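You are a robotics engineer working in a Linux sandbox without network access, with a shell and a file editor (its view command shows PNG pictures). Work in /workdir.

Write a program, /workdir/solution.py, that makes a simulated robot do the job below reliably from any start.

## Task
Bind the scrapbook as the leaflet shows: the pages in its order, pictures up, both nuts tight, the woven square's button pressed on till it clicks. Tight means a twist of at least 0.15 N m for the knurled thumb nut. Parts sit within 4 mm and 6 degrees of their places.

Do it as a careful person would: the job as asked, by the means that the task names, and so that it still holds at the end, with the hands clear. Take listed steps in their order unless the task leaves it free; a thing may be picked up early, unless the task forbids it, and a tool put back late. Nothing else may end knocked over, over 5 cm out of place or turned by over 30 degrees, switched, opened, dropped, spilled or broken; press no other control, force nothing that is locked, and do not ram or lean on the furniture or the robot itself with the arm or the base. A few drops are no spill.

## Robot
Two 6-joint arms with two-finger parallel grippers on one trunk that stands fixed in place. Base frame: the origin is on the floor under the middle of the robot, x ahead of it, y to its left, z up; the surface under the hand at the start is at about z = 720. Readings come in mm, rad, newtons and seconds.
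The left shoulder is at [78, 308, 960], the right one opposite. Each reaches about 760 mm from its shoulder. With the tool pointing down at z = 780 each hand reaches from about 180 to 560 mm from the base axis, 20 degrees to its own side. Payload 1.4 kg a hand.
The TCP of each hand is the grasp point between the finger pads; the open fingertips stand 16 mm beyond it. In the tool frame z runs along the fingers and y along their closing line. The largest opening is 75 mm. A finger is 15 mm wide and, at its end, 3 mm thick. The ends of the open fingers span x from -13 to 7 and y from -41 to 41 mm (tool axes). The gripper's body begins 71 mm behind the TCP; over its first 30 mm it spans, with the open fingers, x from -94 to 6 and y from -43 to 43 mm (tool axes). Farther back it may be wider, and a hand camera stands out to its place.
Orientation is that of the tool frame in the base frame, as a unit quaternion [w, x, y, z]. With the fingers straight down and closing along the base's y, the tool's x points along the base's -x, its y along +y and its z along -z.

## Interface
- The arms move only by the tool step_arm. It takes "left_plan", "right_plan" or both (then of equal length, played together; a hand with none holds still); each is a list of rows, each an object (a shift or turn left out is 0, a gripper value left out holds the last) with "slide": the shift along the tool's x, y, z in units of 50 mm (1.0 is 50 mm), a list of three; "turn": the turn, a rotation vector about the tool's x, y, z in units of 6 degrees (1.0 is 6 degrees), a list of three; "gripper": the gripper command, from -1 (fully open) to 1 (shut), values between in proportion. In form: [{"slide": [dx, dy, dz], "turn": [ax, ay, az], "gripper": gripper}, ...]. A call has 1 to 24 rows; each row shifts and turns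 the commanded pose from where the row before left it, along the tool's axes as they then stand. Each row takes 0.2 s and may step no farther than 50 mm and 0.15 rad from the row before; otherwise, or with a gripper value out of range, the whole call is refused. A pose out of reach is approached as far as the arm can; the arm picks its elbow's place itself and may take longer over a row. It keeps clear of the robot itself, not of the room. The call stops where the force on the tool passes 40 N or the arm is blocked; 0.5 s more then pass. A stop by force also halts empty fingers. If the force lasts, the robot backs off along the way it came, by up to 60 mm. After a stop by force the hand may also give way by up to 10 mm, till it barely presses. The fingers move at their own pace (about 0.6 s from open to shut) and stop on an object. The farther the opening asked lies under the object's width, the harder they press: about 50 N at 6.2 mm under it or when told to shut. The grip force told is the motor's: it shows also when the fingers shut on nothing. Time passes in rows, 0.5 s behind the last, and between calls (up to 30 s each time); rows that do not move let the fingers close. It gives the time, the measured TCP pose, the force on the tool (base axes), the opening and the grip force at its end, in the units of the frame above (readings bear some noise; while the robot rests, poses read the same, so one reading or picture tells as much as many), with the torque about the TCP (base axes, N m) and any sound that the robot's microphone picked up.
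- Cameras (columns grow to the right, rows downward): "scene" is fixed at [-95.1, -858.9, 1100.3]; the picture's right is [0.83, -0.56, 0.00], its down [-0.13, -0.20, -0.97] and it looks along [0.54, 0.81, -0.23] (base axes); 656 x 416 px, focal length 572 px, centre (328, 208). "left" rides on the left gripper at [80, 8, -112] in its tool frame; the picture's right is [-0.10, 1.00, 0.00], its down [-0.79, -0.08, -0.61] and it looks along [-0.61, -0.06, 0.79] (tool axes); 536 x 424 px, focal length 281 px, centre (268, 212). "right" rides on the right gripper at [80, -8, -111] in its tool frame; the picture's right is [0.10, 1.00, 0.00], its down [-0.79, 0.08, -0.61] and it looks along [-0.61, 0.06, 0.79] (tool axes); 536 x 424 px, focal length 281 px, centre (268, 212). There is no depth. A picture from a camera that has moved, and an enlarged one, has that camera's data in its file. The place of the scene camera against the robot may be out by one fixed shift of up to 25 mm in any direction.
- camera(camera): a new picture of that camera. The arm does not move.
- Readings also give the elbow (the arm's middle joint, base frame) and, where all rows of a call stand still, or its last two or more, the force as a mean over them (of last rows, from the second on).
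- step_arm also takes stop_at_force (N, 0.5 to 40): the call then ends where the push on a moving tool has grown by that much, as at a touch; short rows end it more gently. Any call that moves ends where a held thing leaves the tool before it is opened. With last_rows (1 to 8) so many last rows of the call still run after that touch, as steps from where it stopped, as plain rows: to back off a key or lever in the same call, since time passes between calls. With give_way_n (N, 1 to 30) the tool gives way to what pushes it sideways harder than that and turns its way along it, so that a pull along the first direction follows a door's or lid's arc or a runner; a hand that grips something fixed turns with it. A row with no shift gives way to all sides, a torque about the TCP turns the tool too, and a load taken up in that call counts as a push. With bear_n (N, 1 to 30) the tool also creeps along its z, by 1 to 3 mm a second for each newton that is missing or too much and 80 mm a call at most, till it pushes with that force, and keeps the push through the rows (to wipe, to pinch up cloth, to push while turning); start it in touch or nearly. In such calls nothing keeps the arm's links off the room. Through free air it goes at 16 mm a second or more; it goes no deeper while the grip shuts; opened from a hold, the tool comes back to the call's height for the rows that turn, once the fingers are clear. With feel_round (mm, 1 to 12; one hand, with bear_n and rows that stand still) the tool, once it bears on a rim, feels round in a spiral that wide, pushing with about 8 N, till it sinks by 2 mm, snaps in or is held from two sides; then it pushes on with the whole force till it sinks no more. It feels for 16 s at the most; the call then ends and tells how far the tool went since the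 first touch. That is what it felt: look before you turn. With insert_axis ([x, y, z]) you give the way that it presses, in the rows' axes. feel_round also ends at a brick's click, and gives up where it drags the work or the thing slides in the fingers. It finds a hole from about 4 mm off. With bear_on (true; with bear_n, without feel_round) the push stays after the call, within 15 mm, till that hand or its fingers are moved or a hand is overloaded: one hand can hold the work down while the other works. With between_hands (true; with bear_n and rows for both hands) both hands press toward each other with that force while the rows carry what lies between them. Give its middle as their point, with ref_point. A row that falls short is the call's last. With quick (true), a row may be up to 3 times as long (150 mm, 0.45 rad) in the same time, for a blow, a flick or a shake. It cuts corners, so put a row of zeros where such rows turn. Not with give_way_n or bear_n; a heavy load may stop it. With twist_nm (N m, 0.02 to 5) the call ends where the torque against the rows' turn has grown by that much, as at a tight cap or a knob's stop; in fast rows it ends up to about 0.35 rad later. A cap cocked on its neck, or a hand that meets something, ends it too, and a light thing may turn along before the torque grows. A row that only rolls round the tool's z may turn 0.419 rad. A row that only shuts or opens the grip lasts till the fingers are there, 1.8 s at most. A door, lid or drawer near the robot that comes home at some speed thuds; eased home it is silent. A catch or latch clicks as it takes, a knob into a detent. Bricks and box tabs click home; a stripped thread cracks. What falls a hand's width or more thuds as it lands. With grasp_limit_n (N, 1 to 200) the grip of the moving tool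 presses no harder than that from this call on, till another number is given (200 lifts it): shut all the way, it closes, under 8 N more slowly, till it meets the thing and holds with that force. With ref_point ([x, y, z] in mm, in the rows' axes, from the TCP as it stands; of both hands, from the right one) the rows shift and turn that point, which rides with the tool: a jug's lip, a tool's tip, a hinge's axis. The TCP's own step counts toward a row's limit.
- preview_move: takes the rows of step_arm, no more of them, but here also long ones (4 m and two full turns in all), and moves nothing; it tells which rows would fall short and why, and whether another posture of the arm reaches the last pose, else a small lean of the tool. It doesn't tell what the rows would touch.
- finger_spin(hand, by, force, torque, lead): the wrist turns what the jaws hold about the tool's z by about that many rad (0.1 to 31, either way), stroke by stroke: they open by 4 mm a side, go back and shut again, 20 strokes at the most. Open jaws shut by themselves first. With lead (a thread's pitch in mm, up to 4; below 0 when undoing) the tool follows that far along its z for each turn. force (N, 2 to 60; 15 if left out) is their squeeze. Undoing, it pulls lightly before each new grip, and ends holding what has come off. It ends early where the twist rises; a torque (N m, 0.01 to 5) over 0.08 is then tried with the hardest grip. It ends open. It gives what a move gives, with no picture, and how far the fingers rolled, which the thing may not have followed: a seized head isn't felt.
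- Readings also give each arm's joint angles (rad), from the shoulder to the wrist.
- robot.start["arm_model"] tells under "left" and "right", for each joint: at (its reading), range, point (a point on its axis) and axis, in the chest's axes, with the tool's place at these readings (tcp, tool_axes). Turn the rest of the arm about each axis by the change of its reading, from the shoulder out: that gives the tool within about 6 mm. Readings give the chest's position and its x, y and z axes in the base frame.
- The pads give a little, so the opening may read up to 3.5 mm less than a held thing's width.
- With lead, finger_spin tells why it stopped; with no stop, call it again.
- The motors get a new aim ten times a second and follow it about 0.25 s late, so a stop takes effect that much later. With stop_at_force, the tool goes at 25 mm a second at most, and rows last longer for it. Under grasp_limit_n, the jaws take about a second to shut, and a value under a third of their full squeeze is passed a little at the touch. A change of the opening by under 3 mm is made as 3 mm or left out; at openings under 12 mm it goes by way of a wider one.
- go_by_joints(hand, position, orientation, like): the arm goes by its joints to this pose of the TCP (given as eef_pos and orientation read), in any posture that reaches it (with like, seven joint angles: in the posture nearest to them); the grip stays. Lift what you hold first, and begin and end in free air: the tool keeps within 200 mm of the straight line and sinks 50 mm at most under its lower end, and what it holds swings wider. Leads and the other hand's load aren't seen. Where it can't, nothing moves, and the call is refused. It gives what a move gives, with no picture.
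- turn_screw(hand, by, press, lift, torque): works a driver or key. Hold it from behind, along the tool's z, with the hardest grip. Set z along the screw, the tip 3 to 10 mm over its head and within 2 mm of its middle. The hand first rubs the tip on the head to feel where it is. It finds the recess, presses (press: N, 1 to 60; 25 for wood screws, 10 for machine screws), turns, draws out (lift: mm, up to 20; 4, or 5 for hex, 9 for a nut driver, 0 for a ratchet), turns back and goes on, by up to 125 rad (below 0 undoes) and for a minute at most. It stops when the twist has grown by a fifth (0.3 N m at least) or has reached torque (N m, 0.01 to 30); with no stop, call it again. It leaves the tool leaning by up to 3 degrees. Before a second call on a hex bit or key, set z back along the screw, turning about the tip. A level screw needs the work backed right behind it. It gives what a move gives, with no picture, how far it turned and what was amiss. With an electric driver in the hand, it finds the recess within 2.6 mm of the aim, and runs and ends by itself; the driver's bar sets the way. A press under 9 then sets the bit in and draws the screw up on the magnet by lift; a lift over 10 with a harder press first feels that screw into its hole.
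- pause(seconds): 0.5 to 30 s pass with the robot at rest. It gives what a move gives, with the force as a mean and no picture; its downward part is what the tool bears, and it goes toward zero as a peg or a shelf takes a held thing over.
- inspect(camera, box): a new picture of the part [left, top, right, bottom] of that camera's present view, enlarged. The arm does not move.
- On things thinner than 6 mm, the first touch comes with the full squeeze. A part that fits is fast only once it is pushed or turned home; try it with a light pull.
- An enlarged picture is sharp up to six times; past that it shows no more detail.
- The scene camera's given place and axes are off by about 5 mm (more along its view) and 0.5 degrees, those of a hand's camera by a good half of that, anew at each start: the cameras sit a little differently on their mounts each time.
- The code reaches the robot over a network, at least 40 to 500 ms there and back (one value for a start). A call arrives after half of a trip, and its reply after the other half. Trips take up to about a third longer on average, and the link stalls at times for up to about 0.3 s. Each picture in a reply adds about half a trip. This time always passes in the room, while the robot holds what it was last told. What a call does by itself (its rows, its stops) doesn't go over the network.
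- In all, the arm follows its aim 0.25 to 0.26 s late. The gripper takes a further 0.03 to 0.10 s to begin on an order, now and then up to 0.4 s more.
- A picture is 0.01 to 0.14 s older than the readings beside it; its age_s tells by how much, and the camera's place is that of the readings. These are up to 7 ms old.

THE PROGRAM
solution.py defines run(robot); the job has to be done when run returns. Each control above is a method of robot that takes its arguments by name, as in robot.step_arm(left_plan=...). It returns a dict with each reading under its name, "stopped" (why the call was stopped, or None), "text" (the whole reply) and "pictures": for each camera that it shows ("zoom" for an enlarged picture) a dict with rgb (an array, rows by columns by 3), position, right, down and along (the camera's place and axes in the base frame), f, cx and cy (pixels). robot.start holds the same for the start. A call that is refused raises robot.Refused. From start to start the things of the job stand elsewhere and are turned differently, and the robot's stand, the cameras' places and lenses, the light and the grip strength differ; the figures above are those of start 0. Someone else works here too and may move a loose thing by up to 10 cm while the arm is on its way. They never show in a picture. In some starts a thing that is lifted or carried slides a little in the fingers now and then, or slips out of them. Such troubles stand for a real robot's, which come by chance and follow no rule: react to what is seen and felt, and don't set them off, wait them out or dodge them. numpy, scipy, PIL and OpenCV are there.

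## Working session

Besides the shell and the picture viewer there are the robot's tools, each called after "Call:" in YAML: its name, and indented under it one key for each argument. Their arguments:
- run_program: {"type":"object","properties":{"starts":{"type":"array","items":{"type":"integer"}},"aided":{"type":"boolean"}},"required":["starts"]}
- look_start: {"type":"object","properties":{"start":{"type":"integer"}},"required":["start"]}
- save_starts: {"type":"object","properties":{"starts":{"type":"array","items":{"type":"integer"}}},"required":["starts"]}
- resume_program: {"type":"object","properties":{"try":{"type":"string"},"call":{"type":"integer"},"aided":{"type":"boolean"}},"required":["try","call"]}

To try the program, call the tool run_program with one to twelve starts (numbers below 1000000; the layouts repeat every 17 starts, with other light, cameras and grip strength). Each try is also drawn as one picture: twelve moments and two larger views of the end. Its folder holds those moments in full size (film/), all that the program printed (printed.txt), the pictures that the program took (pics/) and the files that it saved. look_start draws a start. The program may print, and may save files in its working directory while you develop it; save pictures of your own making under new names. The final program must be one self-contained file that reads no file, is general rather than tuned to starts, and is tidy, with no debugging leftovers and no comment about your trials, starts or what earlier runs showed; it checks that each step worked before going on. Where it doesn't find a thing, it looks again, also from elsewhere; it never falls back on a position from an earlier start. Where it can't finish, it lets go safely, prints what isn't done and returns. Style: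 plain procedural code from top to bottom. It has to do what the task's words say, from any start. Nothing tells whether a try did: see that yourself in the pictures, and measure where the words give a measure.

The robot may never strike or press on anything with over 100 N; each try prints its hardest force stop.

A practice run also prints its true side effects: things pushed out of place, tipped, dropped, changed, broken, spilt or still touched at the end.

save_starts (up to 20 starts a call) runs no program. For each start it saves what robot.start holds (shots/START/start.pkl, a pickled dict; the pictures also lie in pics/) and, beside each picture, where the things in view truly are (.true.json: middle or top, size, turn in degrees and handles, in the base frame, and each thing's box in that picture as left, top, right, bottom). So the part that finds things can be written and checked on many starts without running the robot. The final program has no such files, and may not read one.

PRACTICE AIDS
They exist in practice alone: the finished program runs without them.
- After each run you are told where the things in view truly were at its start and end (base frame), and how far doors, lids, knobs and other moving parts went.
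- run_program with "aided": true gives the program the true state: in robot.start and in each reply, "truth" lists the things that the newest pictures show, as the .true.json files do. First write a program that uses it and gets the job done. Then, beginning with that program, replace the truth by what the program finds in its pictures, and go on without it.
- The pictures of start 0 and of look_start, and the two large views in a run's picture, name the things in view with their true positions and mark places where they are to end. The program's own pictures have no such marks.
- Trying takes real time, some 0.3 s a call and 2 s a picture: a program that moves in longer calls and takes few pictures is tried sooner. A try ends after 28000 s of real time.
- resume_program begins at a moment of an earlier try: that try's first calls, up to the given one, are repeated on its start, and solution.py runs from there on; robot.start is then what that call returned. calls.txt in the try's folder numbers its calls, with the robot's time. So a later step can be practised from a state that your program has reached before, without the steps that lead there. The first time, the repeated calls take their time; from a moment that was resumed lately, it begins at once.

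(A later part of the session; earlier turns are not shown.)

```bash
cd /workdir && for s in 032_start102 034_start132; do echo == $s; grep -B4 -A9 "row 8" runs/$s/notes.txt | cut -c1-150; done; cat src/t_flip.py; sed -n 1,12p x18.py
```

```text
== 032_start102
1535 p211 stroke twist 0.057 [0.9, 1.0, 1.7] [ 0.56 -3.5  -1.29]
1545 p212   nut 0.84 [-29.11   1.47  29.25  -0.22  -0.05  -0.  ]
1560 p212 stroke twist 0.101 [1.5, 1.1, 0.3] [ 0.91 -2.99 -1.53]
1570 p213   nut 0.84 [-29.02   1.73  28.85  -0.46   0.01  -0.  ]
1578 p213 stopped: stopped in row 8 (right hand): the held thing left the tool; the commanded pose is now the measured one
1583 p214   nut 0.85 [-28.95   1.46  28.98  -0.36  -0.05  -0.  ]
1608 p214   tighten -50 friction 0.072 [0.08 0.12 0.12 0.18 0.09 0.12 0.13 0.2  0.09 0.21 0.19 0.24 0.23 0.25 0.24 0.28 0.31]
1613 p215   cover 0.86 [ 0.28 -0.51  0.63 -0.39  0.02 -0.25]
1613 p216 nut end 0.86 [-28.05   0.32  28.53  -0.15  -0.34   0.  ]
1613 p216 checkpoint 12nut call 772
1613 p216 ---- nut
1618 p218 nut score 0.51 share 0.67 [ 77.23 -81.41 -16.63   0.05   0.     0.  ]
1624 p220 nut score 0.75 share 0.86 [ 81.16 -79.03 -16.92  -0.04   0.01  -0.  ]
1624 p220 nut plan (np.float64(0.9), 'right', np.int64(-50), 10)
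== 034_start132
1397 p208 nut score 0.76 share 0.90 [ 85.15 -71.64 -16.87   0.04  -0.04   0.  ]
1397 p208 nut plan (np.float64(0.4177590488034042), 'right', np.int64(10), 25)
1410 p210   near 0.92 [-0.99  0.56 -0.83 -0.05  0.09 -0.  ]
1416 p210   grip nut 23.8 49.9
1419 p210 stopped: stopped in row 8 (right hand): the held thing left the tool; the commanded pose is now the measured one
1419 p210 LOST right 0.0 23.8
1419 p210 ---- nut
1431 p213 nut score 0.74 share 0.80 [  81.15 -122.75  -18.56   -0.     -0.02   -0.  ]
1431 p213 nut plan (np.float64(0.4177590488034042), 'right', np.int64(0), 25)
1445 p215   near 0.69 [-0.49  0.44 -2.58 -0.05  0.06 -0.  ]
1457 p215   grip nut 22.8 50.1
1464 p217   bearings 0.67 right [-66. -40. 150.] [-0.18 -0.06  0.29  0.02 -0.    0.04]
1464 p218 post 0.57 [-0.79  0.75 -0.  ] 41.12445663344716
1466 p219   bearings 0.66 right [-67. -40. 138.] [-0.77 -0.07 -0.5   0.   -0.    0.09]
def run(robot):
    global is_upturned
    DEV.keep = False; begin(Counted(robot))
    find_book(); learn_arms(); DEV.keep = True; find_leaflet_end(); checkpoint('00cal')
    print(os.getcwd())
    world.cover = on_spine(25); real = is_upturned
    def truth(kind):
        take('left'); take('right')
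        note('TRUTH', [(t['name'], t['centre'], t['tilt']) for t in DEV.truth or [] if kind in t['name']])
    for kind in ('button', 'nut'):
        for flip in (1, 1, 0):
            is_upturned = lambda hand, kind: (real(hand, kind), flip)[1]
            note('----', kind, flip)
            part = find_loose(kind) if world.astray is None else find_stray(kind)
            if part is None: break
            take_lying(kind, part)
        for hand in HANDS:
            if holds(hand): set_down(hand)
        part = find_stray(kind)
        if part is not None:
            drag(kind, part); find_stray(kind)
        world.astray = None
    for hand in HANDS: park(hand)
    print('t %.0f' % world.reading['time'])
from x10 import *
from multiprocessing import Pool
ENDS={0:249,14:170,2:187,10:235,1:250,6:180}
def setup(s):
    B=L[s][0]
    w.boxes={}; put_box("table", np.eye(4), (150, -900, 600), (1000, 900, TABLE)); put_box("loose things", np.eye(4), (150, -900, 600), (1000, 900, TABLE + 20)); put_box("platform", np.eye(4), (-60, -400, 780), (182, 400, 862))
    w.leaflet_end=ENDS.get(s,250); w.book=shift(*B,738); note_furniture(); w.boxes.pop('pages'); put_box('book',w.book,(-48,-80,0),(48,67,28)); w.stack=28; w.cover=on_spine(25); w.nuts=0
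def job(s):
    setup(s); rng=np.random.default_rng(s); out=[]
    for n in L[s][1:]:
        k=0
        while k<8:
```

```bash
cd /workdir && ls -d runs/035*; grep -B3 -A8 -i "drag" runs/035_start*/notes.txt | cut -c1-190 | head -60; cat x19.py; sed -n 12,40p x18.py
```

```text
runs/035_start0
runs/035_start13
runs/035_start0/notes.txt- 473 p128   grip button 22.4 49.8
runs/035_start0/notes.txt- 476 p130   upturned 0.62
runs/035_start0/notes.txt- 506 p132 stray button score 0.99 share 0.66 [ 97.99 121.76 -19.09  -6.42  -2.11  -0.34] True
runs/035_start0/notes.txt: 506 p132 drag 0.9374571190881507 right [-19.41 -72.44   0.  ] 2.8104029274898465 [ 0.    0.34 -0.94]
runs/035_start0/notes.txt- 522 p134   near 0.72 [ 1.7  -1.11  0.88  0.09  0.01  0.  ]
runs/035_start0/notes.txt- 550 p136 stray button score 0.98 share 0.80 [ 97.8  116.35 -17.7   -1.84   0.67  -0.21] True
runs/035_start0/notes.txt- 550 p136 ---- nut 1
runs/035_start0/notes.txt- 557 p138 nut score 0.92 share 0.84 [-109.66   40.89  -18.76   -0.05    0.03   -0.  ]
runs/035_start0/notes.txt- 557 p138 nut plan 1.90 right 70 there 1.00 tilt 10 grip 0
runs/035_start0/notes.txt- 571 p140   near 0.75 [ 0.99  1.68 -1.58 -0.07  0.06  0.  ]
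runs/035_start0/notes.txt- 582 p140   grip nut 22.1 49.5
runs/035_start0/notes.txt- 585 p142   upturned 0.51
--
runs/035_start0/notes.txt- 950 p223 stray nut score 0.57 share 0.47 [ 51.09  66.81 -33.29 -16.41  10.4    0.64] False
runs/035_start0/notes.txt- 950 p224 stray nut score 0.56 share 0.70 [105.66 122.59 -34.79   1.32  -1.1   -0.89] False
runs/035_start0/notes.txt- 950 p225 stray nut score 0.56 share 0.67 [102.8  120.14 -29.93  -0.21   0.4   -0.01] True
runs/035_start0/notes.txt: 950 p225 drag 0.9085091745287516 right [-19.41 -72.44   0.  ] 6.8544322324152525 [ 0.    0.34 -0.94]
runs/035_start0/notes.txt- 967 p227   near 0.69 [-3.75 -0.77  4.5   0.08 -0.   -0.  ]
runs/035_start0/notes.txt- 993 p229 stray nut score 0.48 share 0.48 [ 48.71 132.08  24.14  -9.46  -4.42  -0.74] False
runs/035_start0/notes.txt- 993 p230 stray nut score 0.48 share 0.45 [ 49.07 133.82  15.78 -12.48  -3.7   -1.32] False
runs/035_start0/notes.txt- 993 p231 stray nut score 0.46 share 0.55 [228.61 124.48 -43.89   7.36  27.79  -2.03] False
runs/035_start0/notes.txt- 993 p232 stray nut score 0.44 share 0.36 [ 23.18 139.64  11.37  -0.24   5.38   0.13] False
runs/035_start0/notes.txt-1001 p234 stray nut score 0.62 share 0.66 [227.78  99.52 -57.45   1.33  32.22   0.05] False
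runs/035_start0/notes.txt-1001 p235 stray nut score 0.59 share 0.46 [ 67.73 182.36  23.48 -12.41 -16.45  -1.46] False
runs/035_start0/notes.txt-1001 p236 stray nut score 0.58 share 0.51 [ 51.81 186.39  16.64   2.34   2.89  -0.64] False
--
runs/035_start13/notes.txt- 391 p068 stray button score 0.93 share 0.56 [-171.63  -62.52    4.13   -2.03   -0.49   -1.09] False
runs/035_start13/notes.txt- 402 p070 stray button score 0.98 share 0.30 [ 66.13 -60.91  16.51  -3.08   9.08  -1.41] False
runs/035_start13/notes.txt- 402 p071 stray button score 0.97 share 0.63 [ 75.52 -65.5   -0.4    2.13   1.27  -0.61] True
runs/035_start13/notes.txt: 402 p071 drag 0.6507649511231123 left [-19.41 -72.44   0.  ] 2.862488685275519 [ 0.32 -0.56 -0.77]
runs/035_start13/notes.txt- 420 p073   near 0.64 [ 1.65 -2.5  -5.88  0.09  0.18 -0.  ]
runs/035_start13/notes.txt- 451 p075 stray button score 1.00 share 0.83 [ 79.91 -88.16  -6.37   0.46  -1.59  -0.4 ] True
runs/035_start13/notes.txt- 451 p075 ---- nut 1
runs/035_start13/notes.txt- 466 p077 nut score 0.69 share 0.86 [-174.84  -68.31  -16.95   -0.03    0.03   -0.  ]
runs/035_start13/notes.txt- 466 p077 nut plan 1.90 left -90 there 1.00 tilt 10 grip 0
runs/035_start13/notes.txt- 481 p079   near 0.91 [ 2.07  0.42 -0.35 -0.07  0.09 -0.  ]
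runs/035_start13/notes.txt- 487 p079   grip nut 23.3 50.4
runs/035_start13/notes.txt- 489 p081   upturned 0.57
--
runs/035_start13/notes.txt- 654 p091   grip nut 23.7 50.3
runs/035_start13/notes.txt- 656 p093   upturned 0.32
runs/035_start13/notes.txt- 676 p095 stray nut score 0.72 share 0.89 [-112.5   -39.7   -17.45    0.21   -1.38    0.03] True
runs/035_start13/notes.txt: 676 p095 drag 1.0 right [-53.03  53.03   0.  ] 49.79482703525474 [ 0.  0. -1.]
runs/035_start13/notes.txt- 687 p097   near 0.90 [ 0.59 -1.82 -0.96 -0.1   0.01 -0.  ]
runs/035_start13/notes.txt- 714 p099 stray nut score 0.77 share 0.88 [-114.23  -40.43  -16.86    1.33   -0.87   -0.36] True
from x18 import *
C=[(0,657,160),(1,210,0),(1,216,94),(1,610,195),(2,747,190),(2,764,194),(2,737,179),(2,677,182),(2,743,276),(2,774,190),(3,231,309),(6,672,174),(10,737,217),(10,699,177),(11,600,-182),(14,749,178),(14,739,210),(14,761,167),(14,682,122),(14,763,229)]
def job(c):
    setup(c[0]); out=[]; g['note']=lambda *a: out.append('%.2f %s w%s z%s'%(a[1],a[2],a[3][:2].round(1),a[5].round(2))); g['reach_for']=lambda *a:None
    t=time.time(); rake('nut',shift(*c[1:],720)); print(c,len(out),max(out,key=lambda s:float(s.split()[0])) if out else None,'%.0fs'%(time.time()-t),flush=True)
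if __name__=='__main__': Pool(2).map(job,C)
        while k<8:
            a,r=rng.uniform(0,6.28),rng.uniform(50,100); p=np.add(n,(r*np.cos(a),r*np.sin(a)))
            if box_distances(np.array([[*p,725.]]),('table','loose things'))[0]<15 or p[0]<L[s][0][0]-165 or p[1]>L[s][0][1]+335 or p[0]>L[s][0][0]+320: continue
            k+=1
            best=max((best_yaw(h,[shift(*p,720)],ROUND_GRIPS[t],39,np.arange(-130,131,20))[0],h,t) for h in HANDS for t in (10,20,30,40,45))
            out.append((s,p.round(),(p-L[s][0]).round(),round(best[0],2),best[1:],box_distances(np.array([[*p,725.]]),('table','loose things'))[0].round()))
    return out
if __name__=='__main__':
    R=sum(Pool(4).map(job,list(L)),[])
    print(len(R),sum(r[3]<=0 for r in R))
    for r in R:
        if r[3]<0.1: print(r)
```

```bash
cd /workdir && ls && wc -l src/*.py
```

```text
__pycache__
an1.py
an10.py
an11.py
an12.py
an13.py
an14.py
an15.py
an16.py
an17.py
an18.py
an19.py
an2.py
an20.py
an21.py
an22.py
an23.py
an24.py
an25.py
an26.py
an27.py
an28.py
an29.py
an3.py
an30.py
an31.py
an32.py
an33.py
an34.py
an35.py
an36.py
an37.py
an4.py
an5.py
an6.py
an7.py
an8.py
an9.py
base.py
chk.py
cks.txt
dips.py
ed.py
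kin.py
mk.sh
mkdev.sh
mont.py
obs1.pkl
off.py
pics
plot.py
runs
search1.py
search2.py
search3.py
shots
solution.py
src
src_bak_0131
src_bak_034
src_bak_0350
src_bak_036
start0
t1.py
t2.py
v1.py
v2.py
x1.py
x10.py
x11.py
x12.py
x13.py
x14.py
x15.py
x16.py
x17.py
x18.py
x19.py
x2.py
x3.py
x4.py
x5.py
x6.py
x7.py
x8.py
x9.py
    59 src/dev.py
    35 src/inject.py
   299 src/s1_core.py
   214 src/s2_plan.py
   258 src/s3_vision.py
   149 src/s4_calib.py
   105 src/s5_parts.py
   238 src/s6_hold.py
   258 src/s7_pages.py
   137 src/s8_nuts.py
    71 src/s9_top.py
   180 src/s9a_stray.py
    48 src/s9b_job.py
    15 src/t_cal.py
     4 src/t_cover.py
    20 src/t_drift.py
    18 src/t_drop.py
    24 src/t_flip.py
    11 src/t_full.py
    12 src/t_motion.py
    92 src/t_nut.py
    10 src/t_page.py
    34 src/t_push.py
    23 src/t_rdrop.py
  2314 total
```

```bash
cd /workdir && cat src/s1_core.py src/s2_plan.py
```

```text
"""Binds the scrapbook: pages and spacers, front cover, two nuts, woven square, button.

Lengths are in mm. Poses are 4 x 4 matrices in the base frame unless named otherwise. The book's frame
lies in the middle of the back cover's upper face, with y toward the spine and z up.
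"""
from itertools import product
from types import SimpleNamespace

import cv2
import numpy as np
from numpy.linalg import inv, norm
from scipy.optimize import least_squares
from scipy.spatial.transform import Rotation

HANDS = ("left", "right")
OTHER = {"left": "right", "right": "left"}
JOINTS = [0, 1, 3, 4, 5, 6]
DOWN = np.diag([-1.0, 1.0, -1.0, 1.0])
FULL_OPENING = 75.0
FRICTION = np.array([0.005, 0.014, 0.007, 0.005, 0.009, 0.007])  # rad that a moving joint trails its aim
LEVER = np.array([450.0, 450.0, 350.0, 250.0, 200.0, 100.0])  # mm at the tool for a rad at the joint
STIFFNESS = np.array([80.0, 80.0, 80.0, 10.0, 10.0, 10.0])  # N m for a rad between a joint and its aim
STRAIGHT_ELBOW = 0.24
ROW_UNITS = np.repeat([50, np.radians(6)], 3)  # the robot reads rows to a thousandth of these

world = SimpleNamespace()


# ---------------------------------------------------------------- geometry

def shift(x=0.0, y=0.0, z=0.0):
    pose = np.eye(4)
    pose[:3, 3] = x, y, z
    return pose


def step(vector):
    """The pose of a shift (mm) and a rotation vector (rad)."""
    pose = shift(*vector[:3])
    pose[:3, :3] = cv2.Rodrigues(np.array(vector[3:], float))[0]
    return pose


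def turn(x=0.0, y=0.0, z=0.0):
    """The pose of a rotation vector in degrees."""
    return step([0, 0, 0, *np.radians([x, y, z])])


def gap(start, end):
    """The shift and the rotation vector, in base axes, that lead from one pose to another."""
    return np.r_[end[:3, 3] - start[:3, 3], Rotation.from_matrix(end[:3, :3] @ start[:3, :3].T).as_rotvec()]


def moved(pose, vector):
    """A pose after a shift and a turn about its own origin, both in base axes."""
    result = step(vector) @ pose
    result[:3, 3] = pose[:3, 3] + vector[:3]
    return result


def about(pose, pivot, rotation):
    """A pose after a rotation, in base axes, about one of its own points."""
    result = rotation @ pose
    result[:3, 3] += placed(pose, pivot) - placed(result, pivot)
    return result


def placed(pose, points):
    return np.asarray(points, float) @ pose[:3, :3].T + pose[:3, 3]


def heading(pose):
    return np.degrees(np.arctan2(pose[1, 0], pose[0, 0]))


def level(pose):
    return shift(*pose[:3, 3]) @ turn(z=heading(pose))


# ---------------------------------------------------------------- kinematics

def read_tool(hand):
    w, x, y, z = world.reading[hand + "_orientation"]
    pose = shift(*world.reading[hand + "_eef_pos"])
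    pose[:3, :3] = Rotation.from_quat([x, y, z, w]).as_matrix()
    return pose


def read_camera(picture):
    pose = shift(*picture["position"])
    axes = np.column_stack([picture["right"], picture["down"], picture["along"]])
    pose[:3, :3] = Rotation.from_matrix(axes).as_matrix()
    return pose


def make_arm(hand):
    model = world.robot.start["arm_model"][hand]
    chest = np.array(world.robot.start["chest position"])
    axes = np.array(model["axis"])[JOINTS]
    tool = shift(*(chest + model["tcp"]))
    tool[:3, :3] = Rotation.from_matrix(np.array(model["tool_axes"]).T).as_matrix()
    at = np.array(model["at"])[JOINTS]
    return SimpleNamespace(
        at=at, limits=np.array(model["range"])[JOINTS], axes=axes / norm(axes, axis=1)[:, None],
        points=chest + np.array(model["point"])[JOINTS], tool=tool,
        mount=inv(tool) @ read_camera(world.robot.start["pictures"][hand]),
        base=np.eye(4), offsets=np.zeros(6), give=np.zeros(3), lens=np.eye(4),
        aim=at.copy(), way=np.zeros(6), sag=np.zeros(6), friction=FRICTION.copy(),
        opening=FULL_OPENING, held=None, load=None, grasped=0.0, balance=np.ones(3))


def chain(hand, angles):
    """The tool's pose, and a point and the direction of each joint's axis."""
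    arm = world.arms[hand]
    pose, link = arm.base, np.eye(4)
    points, axes = np.empty((6, 3)), np.empty((6, 3))
    for i in range(6):
        points[i] = pose[:3, :3] @ arm.points[i] + pose[:3, 3]
        axes[i] = pose[:3, :3] @ arm.axes[i]
        link[:3, :3] = cv2.Rodrigues(arm.axes[i] * (angles[i] - arm.at[i]))[0]
        link[:3, 3] = arm.points[i] - link[:3, :3] @ arm.points[i]
        pose = pose @ link
    return pose @ arm.tool, points, axes


def tool_at(hand, angles):
    return chain(hand, angles)[0]


def jacobian(hand, angles):
    pose, points, axes = chain(hand, angles)
    return pose, np.vstack([np.cross(axes, pose[:3, 3] - points).T, axes.T])


def solve(hand, pose, seed=None, nearest=False):
    """The joint angles that bring the tool to a pose; out of reach the nearest ones, or None."""
    arm = world.arms[hand]
    if seed is None:
        toward = placed(pose, [-44, 0, -166]) - arm.points[0]
        seed = [np.arctan2(toward[1], toward[0]) * arm.axes[0, 2], 0.7, 1.6, 0.5, 1.57, 0.0]
    angles, weight = np.array(seed, float), np.array([1, 1, 1, 200, 200, 200.0])
    for _ in range(30):
        now, slope = jacobian(hand, angles)
        error, slope = gap(now, pose) * weight, slope * weight[:, None]
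        if norm(error) < 0.02:
            return angles
        change = np.linalg.solve(slope.T @ slope + 20 * np.eye(6), slope.T @ error)
        angles = angles + change * min(1, 0.5 / np.abs(change).max())
        angles[2] = max(angles[2], STRAIGHT_ELBOW + 0.1)
    return angles if nearest else None


def joint_errors(hand, angles):
    """How far the joints truly stand from their readings: fixed offsets, and give under the arm's weight."""
    arm = world.arms[hand]
    pose, points, axes = chain(hand, angles)
    masses = np.array([(points[1] + points[2]) / 2, (points[2] + points[3]) / 2, placed(pose, [-44, 0, -150])])
    moments = [np.cross(masses[i:] - points[i + 1], [0, 0, -0.012]).sum(0) @ axes[i + 1] for i in range(3)]
    return arm.offsets + np.r_[0, arm.give * moments, 0, 0]


def motor_angles(hand):
    return solve(hand, world.arms[hand].base @ read_tool(hand), np.array(world.reading[hand + "_joint angles"])[JOINTS], True)


def joints(hand):
    """The true joint angles now."""
    angles = motor_angles(hand)
    return angles + joint_errors(hand, angles)


def tool(hand):
    """The true pose of the tool now."""
    return tool_at(hand, joints(hand))


def as_read(hand, angles):
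    """The readings at which the joints truly stand at these angles."""
    return angles - joint_errors(hand, angles - joint_errors(hand, angles))


# ---------------------------------------------------------------- moving

def heed(reply):
    """Keeps the readings of a reply, and any sound that it tells of."""
    world.reading = reply
    world.sounds += str(reply.get("heard", ""))


def aim_here(hand):
    """Makes the present pose the commanded one, from which later rows count."""
    reading = world.reading
    world.arms[hand].aim, world.arms[hand].sag = motor_angles(hand), np.zeros(6)
    try:
        heed(world.robot.go_by_joints(hand=hand, position=reading[hand + "_eef_pos"],
                                      orientation=reading[hand + "_orientation"], like=reading[hand + "_joint angles"]))
    except world.robot.Refused:
        pass


def send(hand, aims, opening=None, **options):
    """Plays motor aims as rows. False if the robot stopped the move."""
    arm = world.arms[hand]
    rows, reached = [], []
    before, told = arm.aim, tool_at(hand, arm.aim)
    for aim in np.clip(aims, arm.limits[:, 0] + 0.015, arm.limits[:, 1] - 0.015):
        size = gap(tool_at(hand, before), tool_at(hand, aim))
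        parts = int(max(norm(size[:3]) / 45, norm(size[3:]) / 0.135)) + 1
        for before in np.linspace(before, aim, parts + 1)[1:]:
            row = np.round(gap(np.eye(4), inv(told) @ tool_at(hand, before)) / ROW_UNITS, 3)
            rows.append({"slide": list(row[:3]), "turn": list(row[3:])})
            reached.append(before)
            told = told @ step(row * ROW_UNITS)
    if opening is not None:
        arm.opening = min(opening, FULL_OPENING)
        rows[0]["gripper"] = 1 - 2 * arm.opening / FULL_OPENING
    for first in range(0, len(rows), 24):
        heed(world.robot.step_arm(**{hand + "_plan": rows[first:first + 24]}, **options))
        if world.reading.get("heard"): note("heard", world.reading["heard"])
        if world.reading["stopped"]:
            note("stopped:", world.reading["stopped"])
            for name in HANDS:
                world.arms[name].aim = motor_angles(name)
            return False
        if any("out of reach" in name for name in world.reading):
            note("out of reach", [v for k, v in world.reading.items() if "out of reach" in k])
            aim_here(hand)
            return False
        arm.aim = reached[first:first + 24][-1]
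    return True


def follow(hand, path, force=(0, 0, 0), **options):
    """Runs through true joint angles, bearing with `force` on what the tool meets.

    A moving joint's aim leads it by what friction holds it back.
    """
    arm = world.arms[hand]
    aims, before, arm.way = [], joints(hand), np.zeros(6)
    for angles in path:
        moving = np.abs(angles - before) * LEVER > 0.25
        arm.way = np.where(moving, np.sign(angles - before), arm.way)
        before = np.where(moving, angles, before)
        bearing = np.array(force) @ jacobian(hand, before)[1][:3] / 1000 / STIFFNESS
        aims.append(as_read(hand, before) + arm.sag + arm.way * arm.friction + bearing)
    return send(hand, aims, **options)


def settle(hand, angles, within, rounds=4):
    """Nudges the joints in free air till the tool is within so many mm of their pose, and learns their friction."""
    arm = world.arms[hand]
    for left in range(rounds, -1, -1):
        now = joints(hand)
        error = np.clip(angles - now, -0.01, 0.01) * np.abs(arm.way)
        arm.friction = np.clip(arm.friction + 0.15 * arm.way * error, 0.4 * FRICTION, 2 * FRICTION)
        arm.sag = np.clip(arm.sag + 0.25 * error, -0.012, 0.012)
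        miss = gap(tool_at(hand, now), tool_at(hand, angles))
        if max(norm(miss[:3]), 100 * norm(miss[3:])) < within or not left or not follow(hand, [angles]):
            return


def eased(count):
    """Shares of a way, one a row, that start and end gently."""
    share = np.arange(1, count + 1) / count
    return 0.35 * share + 0.65 * (1 - np.cos(np.pi * share)) / 2


def line(hand, start, pose, pace):
    """Joint angles along the straight way from the angles `start` to a pose, or None."""
    begin = tool_at(hand, start)
    way = gap(begin, pose)
    path = [start]
    for share in eased(int(max(norm(way[:3]), 250 * norm(way[3:])) / pace) + 1):
        path.append(solve(hand, moved(begin, way * share), path[-1]))
        if path[-1] is None:
            return None
    return path[1:]


def glide(hand, pose, pace=12.0, within=None, **options):
    """Moves the tool straight to a pose, by about `pace` mm a row."""
    path = line(hand, joints(hand), pose, pace)
    if path is None or not follow(hand, path, **options):
        return False
    if within:
        settle(hand, path[-1], within)
    return True


def grip(hand, opening, force=200):
    """Moves the fingers alone and gives the opening that they come to."""
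    send(hand, [world.arms[hand].aim] * 3, opening, grasp_limit_n=force)
    return width(hand)


def width(hand):
    return world.reading[hand + "_grip_width"]


# ---------------------------------------------------------------- keeping clear

FINGER = np.array([(x, radius, z, radius) for z, radius, places in (
    (14.3, 1.7, (-1.3, 2, 5.3)), (10, 2.3, (-5, 0, 4.7)), (3, 3, (-11, -4, 4)), (-8, 4.5, (-21, -9, 2)),
    (-24, 7.5, (-35, -17, 0)), (-42, 11, (-51, -27, -4)), (-62, 14, (-68, -46, -26, -6))) for x in places])
PALM = np.array([(x, y, -84, 18) for x in (-84, -58, -32, -6) for y in (-32, 0, 32)]
                + [(-44, 0, z, 33) for z in (-112, -140, -166)] + [(15, 0, -125, 12), (45, 0, -125, 12)])


def hand_spheres(hand, opening):
    """Spheres (x, y, z, radius) that stand for the gripper and its camera, in the tool frame."""
    finger = FINGER + [0, opening / 2, 0, 0]
    camera = [*placed(world.arms[hand].mount, [0, 0, -12]), 22]
    return np.vstack([finger, finger * [1, -1, 1, 1], PALM, camera])


def arm_spheres(hand, angles, opening=None, load=None):
    """Spheres that stand for an arm and for the points `load` that it carries."""
    pose, points, _ = chain(hand, angles)
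    spheres = hand_spheres(hand, world.arms[hand].opening if opening is None else opening)
    if load is not None:
        spheres = np.vstack([spheres, np.c_[load, np.zeros(len(load))]])
    spheres[:, :3] = placed(pose, spheres[:, :3])
    wrist = placed(pose, [-44, 0, -166])
    motor = np.c_[wrist + np.outer([0.6, 1.2], points[4] - wrist), [34, 34]]
    links = np.vstack([np.linspace(points[3], points[2], 7), np.linspace(points[2], points[1], 5)[1:3]])
    return np.vstack([spheres, motor, np.c_[links, np.r_[40, np.full(8, 46)]]])


def put_box(name, pose, low, high):
    """Notes an obstacle that spans low to high in the frame `pose`."""
    low, high = np.array(low, float), np.array(high, float)
    world.boxes[name] = (pose @ shift(*(low + high) / 2), (high - low) / 2)


def box_distances(points, skip=()):
    """How far each point lies from the nearest obstacle."""
    boxes = [box for name, box in world.boxes.items() if name not in skip]
    poses, halves = np.array([box[0] for box in boxes]), np.array([box[1] for box in boxes])
    beyond = np.abs((points[None] - poses[:, None, :3, 3]) @ poses[:, :3, :3]) - halves[:, None]
    return (norm(np.maximum(beyond, 0), axis=2) + np.minimum(beyond.max(2), 0)).min(0)


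def clearance(points):
    """How far each point lies from what stands on the table."""
    return box_distances(points, ("table", "loose things"))


def room(spheres, skip=()):
    return (box_distances(spheres[:, :3], skip) - spheres[:, 3]).min()


def apart(spheres, others):
    """How much farther two arms are apart than they need to be."""
    return (norm(spheres[:, None, :3] - others[None, :, :3], axis=2) - spheres[:, 3:] - others[:, 3]).min() - 18


def spheres_now(hand):
    return arm_spheres(hand, joints(hand), load=world.arms[hand].load)


def ease(hand, angles):
    """1 for a posture well inside the joints' limits and the arm's reach, below 0 for one that won't do."""
    limits, read = world.arms[hand].limits, as_read(hand, angles)
    margin = min((read - limits[:, 0]).min(), (limits[:, 1] - read).min())
    return min(1.0, (margin - 0.05) / 0.15, (read[2] - 0.42) / 0.7)


def comfort(hand, pose):
    """The ease of the posture for a pose of the tool."""
    angles = solve(hand, pose)
    return -1 if angles is None else ease(hand, angles)


def within_reach(hand, pose, pivot=(0, 0, 0), least=0.25):
    """A pose of the tool, leaned about one of its points as little as the arm's reach asks for."""
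    for lean in np.r_[np.arange(0, 3, 0.25), np.arange(3, 20)]:
        leaned = about(pose, pivot, turn(y=-lean))
        if comfort(hand, leaned) > least:
            return leaned
    return pose


def parked(hand):
    side = 1 if hand == "left" else -1
    return solve(hand, shift(270, 400 * side, 990) @ turn(z=25 * side) @ turn(y=-10) @ DOWN)


def legs(hand, stops, pace):
    """Rows of joint angles through the stops, about `pace` mm apart."""
    path = []
    for start, end in zip(stops, stops[1:]):
        size = gap(tool_at(hand, start), tool_at(hand, end))
        length = max(norm(size[:3]), 280 * norm(size[3:]), 0.6 * (np.abs(end - start) * LEVER).max())
        path += [start + (end - start) * share for share in eased(int(length / pace) + 1)]
    return path


def route(hand, goal, others):
    """Stops on a clear way to these joint angles, and by how much it lacks room."""
    arm, start = world.arms[hand], joints(hand)

    def clear(angles):
        spheres = arm_spheres(hand, angles, load=arm.load)
        return min(room(spheres), apart(spheres, others) + 15)

    def raised(angles, rise, draw):
        change = np.array([0, -rise - draw, 1.6 * draw, rise - 0.6 * draw, 0, 0])
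        return np.clip(angles + change, arm.limits[:, 0] + 0.1, arm.limits[:, 1] - 0.1)

    ends = [(tool_at(hand, angles), clear(angles) - 1) for angles in (start, goal)]
    lifts = [(0.12, 0), (0.25, 0), (0.1, 0.25), (0.4, 0), (0.3, 0.3), (0.2, 0.55)]
    ways = [[start, goal]]
    for lift in lifts:
        up, down = raised(start, *lift), raised(goal, *lift)
        ways += [[start, up, goal], [start, down, goal], [start, up, down, goal]]
    ways += [[start, raised(start, *lift), parked(hand), raised(goal, *lift), goal] for lift in lifts]
    best = None
    for stops in ways:
        lack = 0
        for angles in legs(hand, stops, 18):
            here = tool_at(hand, angles)
            need = min([world.margin] + [free + 0.2 * norm(gap(end, here)[:3]) for end, free in ends])
            lack = max(lack, need - clear(angles))
            if best and lack > best[1]:
                break
        if not best or lack < best[1]:
            best = stops, lack
        if lack <= 0:
            break
    return best


def travel(hand, goal, opening=None, within=None):
    """Takes an arm to these joint angles on a clear way; the other arm makes room if it has to."""
    if goal is None:
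        return False
    arm = world.arms[hand]
    make_room(hand, goal)
    if within or arm.load is not None:
        aim_here(hand)
    if opening is not None and opening < arm.opening:
        grip(hand, opening)
    stops, lack = route(hand, goal, spheres_now(OTHER[hand]))
    if lack > 3 and route(hand, goal, arm_spheres(OTHER[hand], parked(OTHER[hand])))[1] < lack - 3:
        park(OTHER[hand])
        stops, lack = route(hand, goal, spheres_now(OTHER[hand]))
    if lack > 0: note("lack", hand, lack)
    if lack > world.margin / 2 or not follow(hand, legs(hand, stops, 36 if arm.load is None else 22)):
        return False
    if opening is not None and opening > arm.opening:
        grip(hand, opening)
    if within:
        settle(hand, goal, within)
    return True


def park(hand):
    if np.abs(joints(hand) - parked(hand)).max() > 0.08:
        stops, _ = route(hand, parked(hand), spheres_now(OTHER[hand]))
        follow(hand, legs(hand, stops, 36 if world.arms[hand].load is None else 22))


def make_room(hand, angles):
    """Parks the other arm if it stands in the way of this posture."""
    if apart(arm_spheres(hand, angles, load=world.arms[hand].load), spheres_now(OTHER[hand])) < 0:
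        park(OTHER[hand])


def viewpoints(hand, target, distances):
    """Postures from which a hand's camera has the target just above its fingertips, each with the camera's pose."""
    arm = world.arms[hand]
    ray = np.array([0, -0.36, 1])
    toward = target - arm.points[0]
    azimuth = np.degrees(np.arctan2(toward[1], toward[0]))
    for yaw, pitch, lean, distance in product((0, -40, 40, -80, 80), (-12, 8, 28), (0, -22, 22, -42, 42), distances):
        pose = turn(z=azimuth) @ turn(x=lean) @ turn(y=-pitch) @ turn(z=yaw) @ DOWN
        pose[:3, 3] = target - placed(pose @ arm.mount, distance * ray / norm(ray))
        angles = solve(hand, pose)
        if angles is not None and ease(hand, angles) > 0.3:
            if room(arm_spheres(hand, angles, FULL_OPENING)) > world.margin:
                yield angles, pose @ arm.mount


def in_sight(camera, points, spheres):
    """The share of the points that a camera has in its picture, not hidden by any of the spheres."""
    eye, local = camera[:3, 3], placed(inv(camera), points)
    lengths = norm(points - eye, axis=1)
    along = (spheres[:, :3] - eye) @ ((points - eye) / lengths[:, None]).T
    beside = norm(spheres[:, :3] - eye, axis=1, keepdims=True) ** 2 - along ** 2
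    hidden = ((beside < spheres[:, 3:] ** 2) & (along > spheres[:, 3:]) & (along < lengths)).any(0)
    return (~hidden & (np.abs(local[:, :2]) < local[:, 2:] * [0.88, 0.69]).all(1)).mean()


def look(hand, points, offset, worker=np.zeros((0, 4))):
    """Brings a hand's camera as near as it can to `offset` from the points, with these in sight.

    It keeps clear of `worker`, the spheres of the other arm at its work.
    """
    target = (points.min(0) + points.max(0)) / 2
    for scales in ((1, 1.25), (1.6,)):
        views = []
        for angles, camera in viewpoints(hand, target, norm(offset) * np.array(scales)):
            own = arm_spheres(hand, angles, FULL_OPENING)
            free = apart(own, worker) if len(worker) else np.inf
            if free > 20:
                unseen = 1 - in_sight(camera, points, np.vstack([own[:2 * len(FINGER)], worker]))
                cost = norm(camera[:3, 3] - target - offset) + 60 * (1 - ease(hand, angles)) + 600 * unseen
                views.append((cost + 3 * max(0, 55 - free), angles))
        if any(travel(hand, angles, FULL_OPENING) for _, angles in sorted(views, key=lambda view: view[0])[:4]):
            return True
    return False
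```

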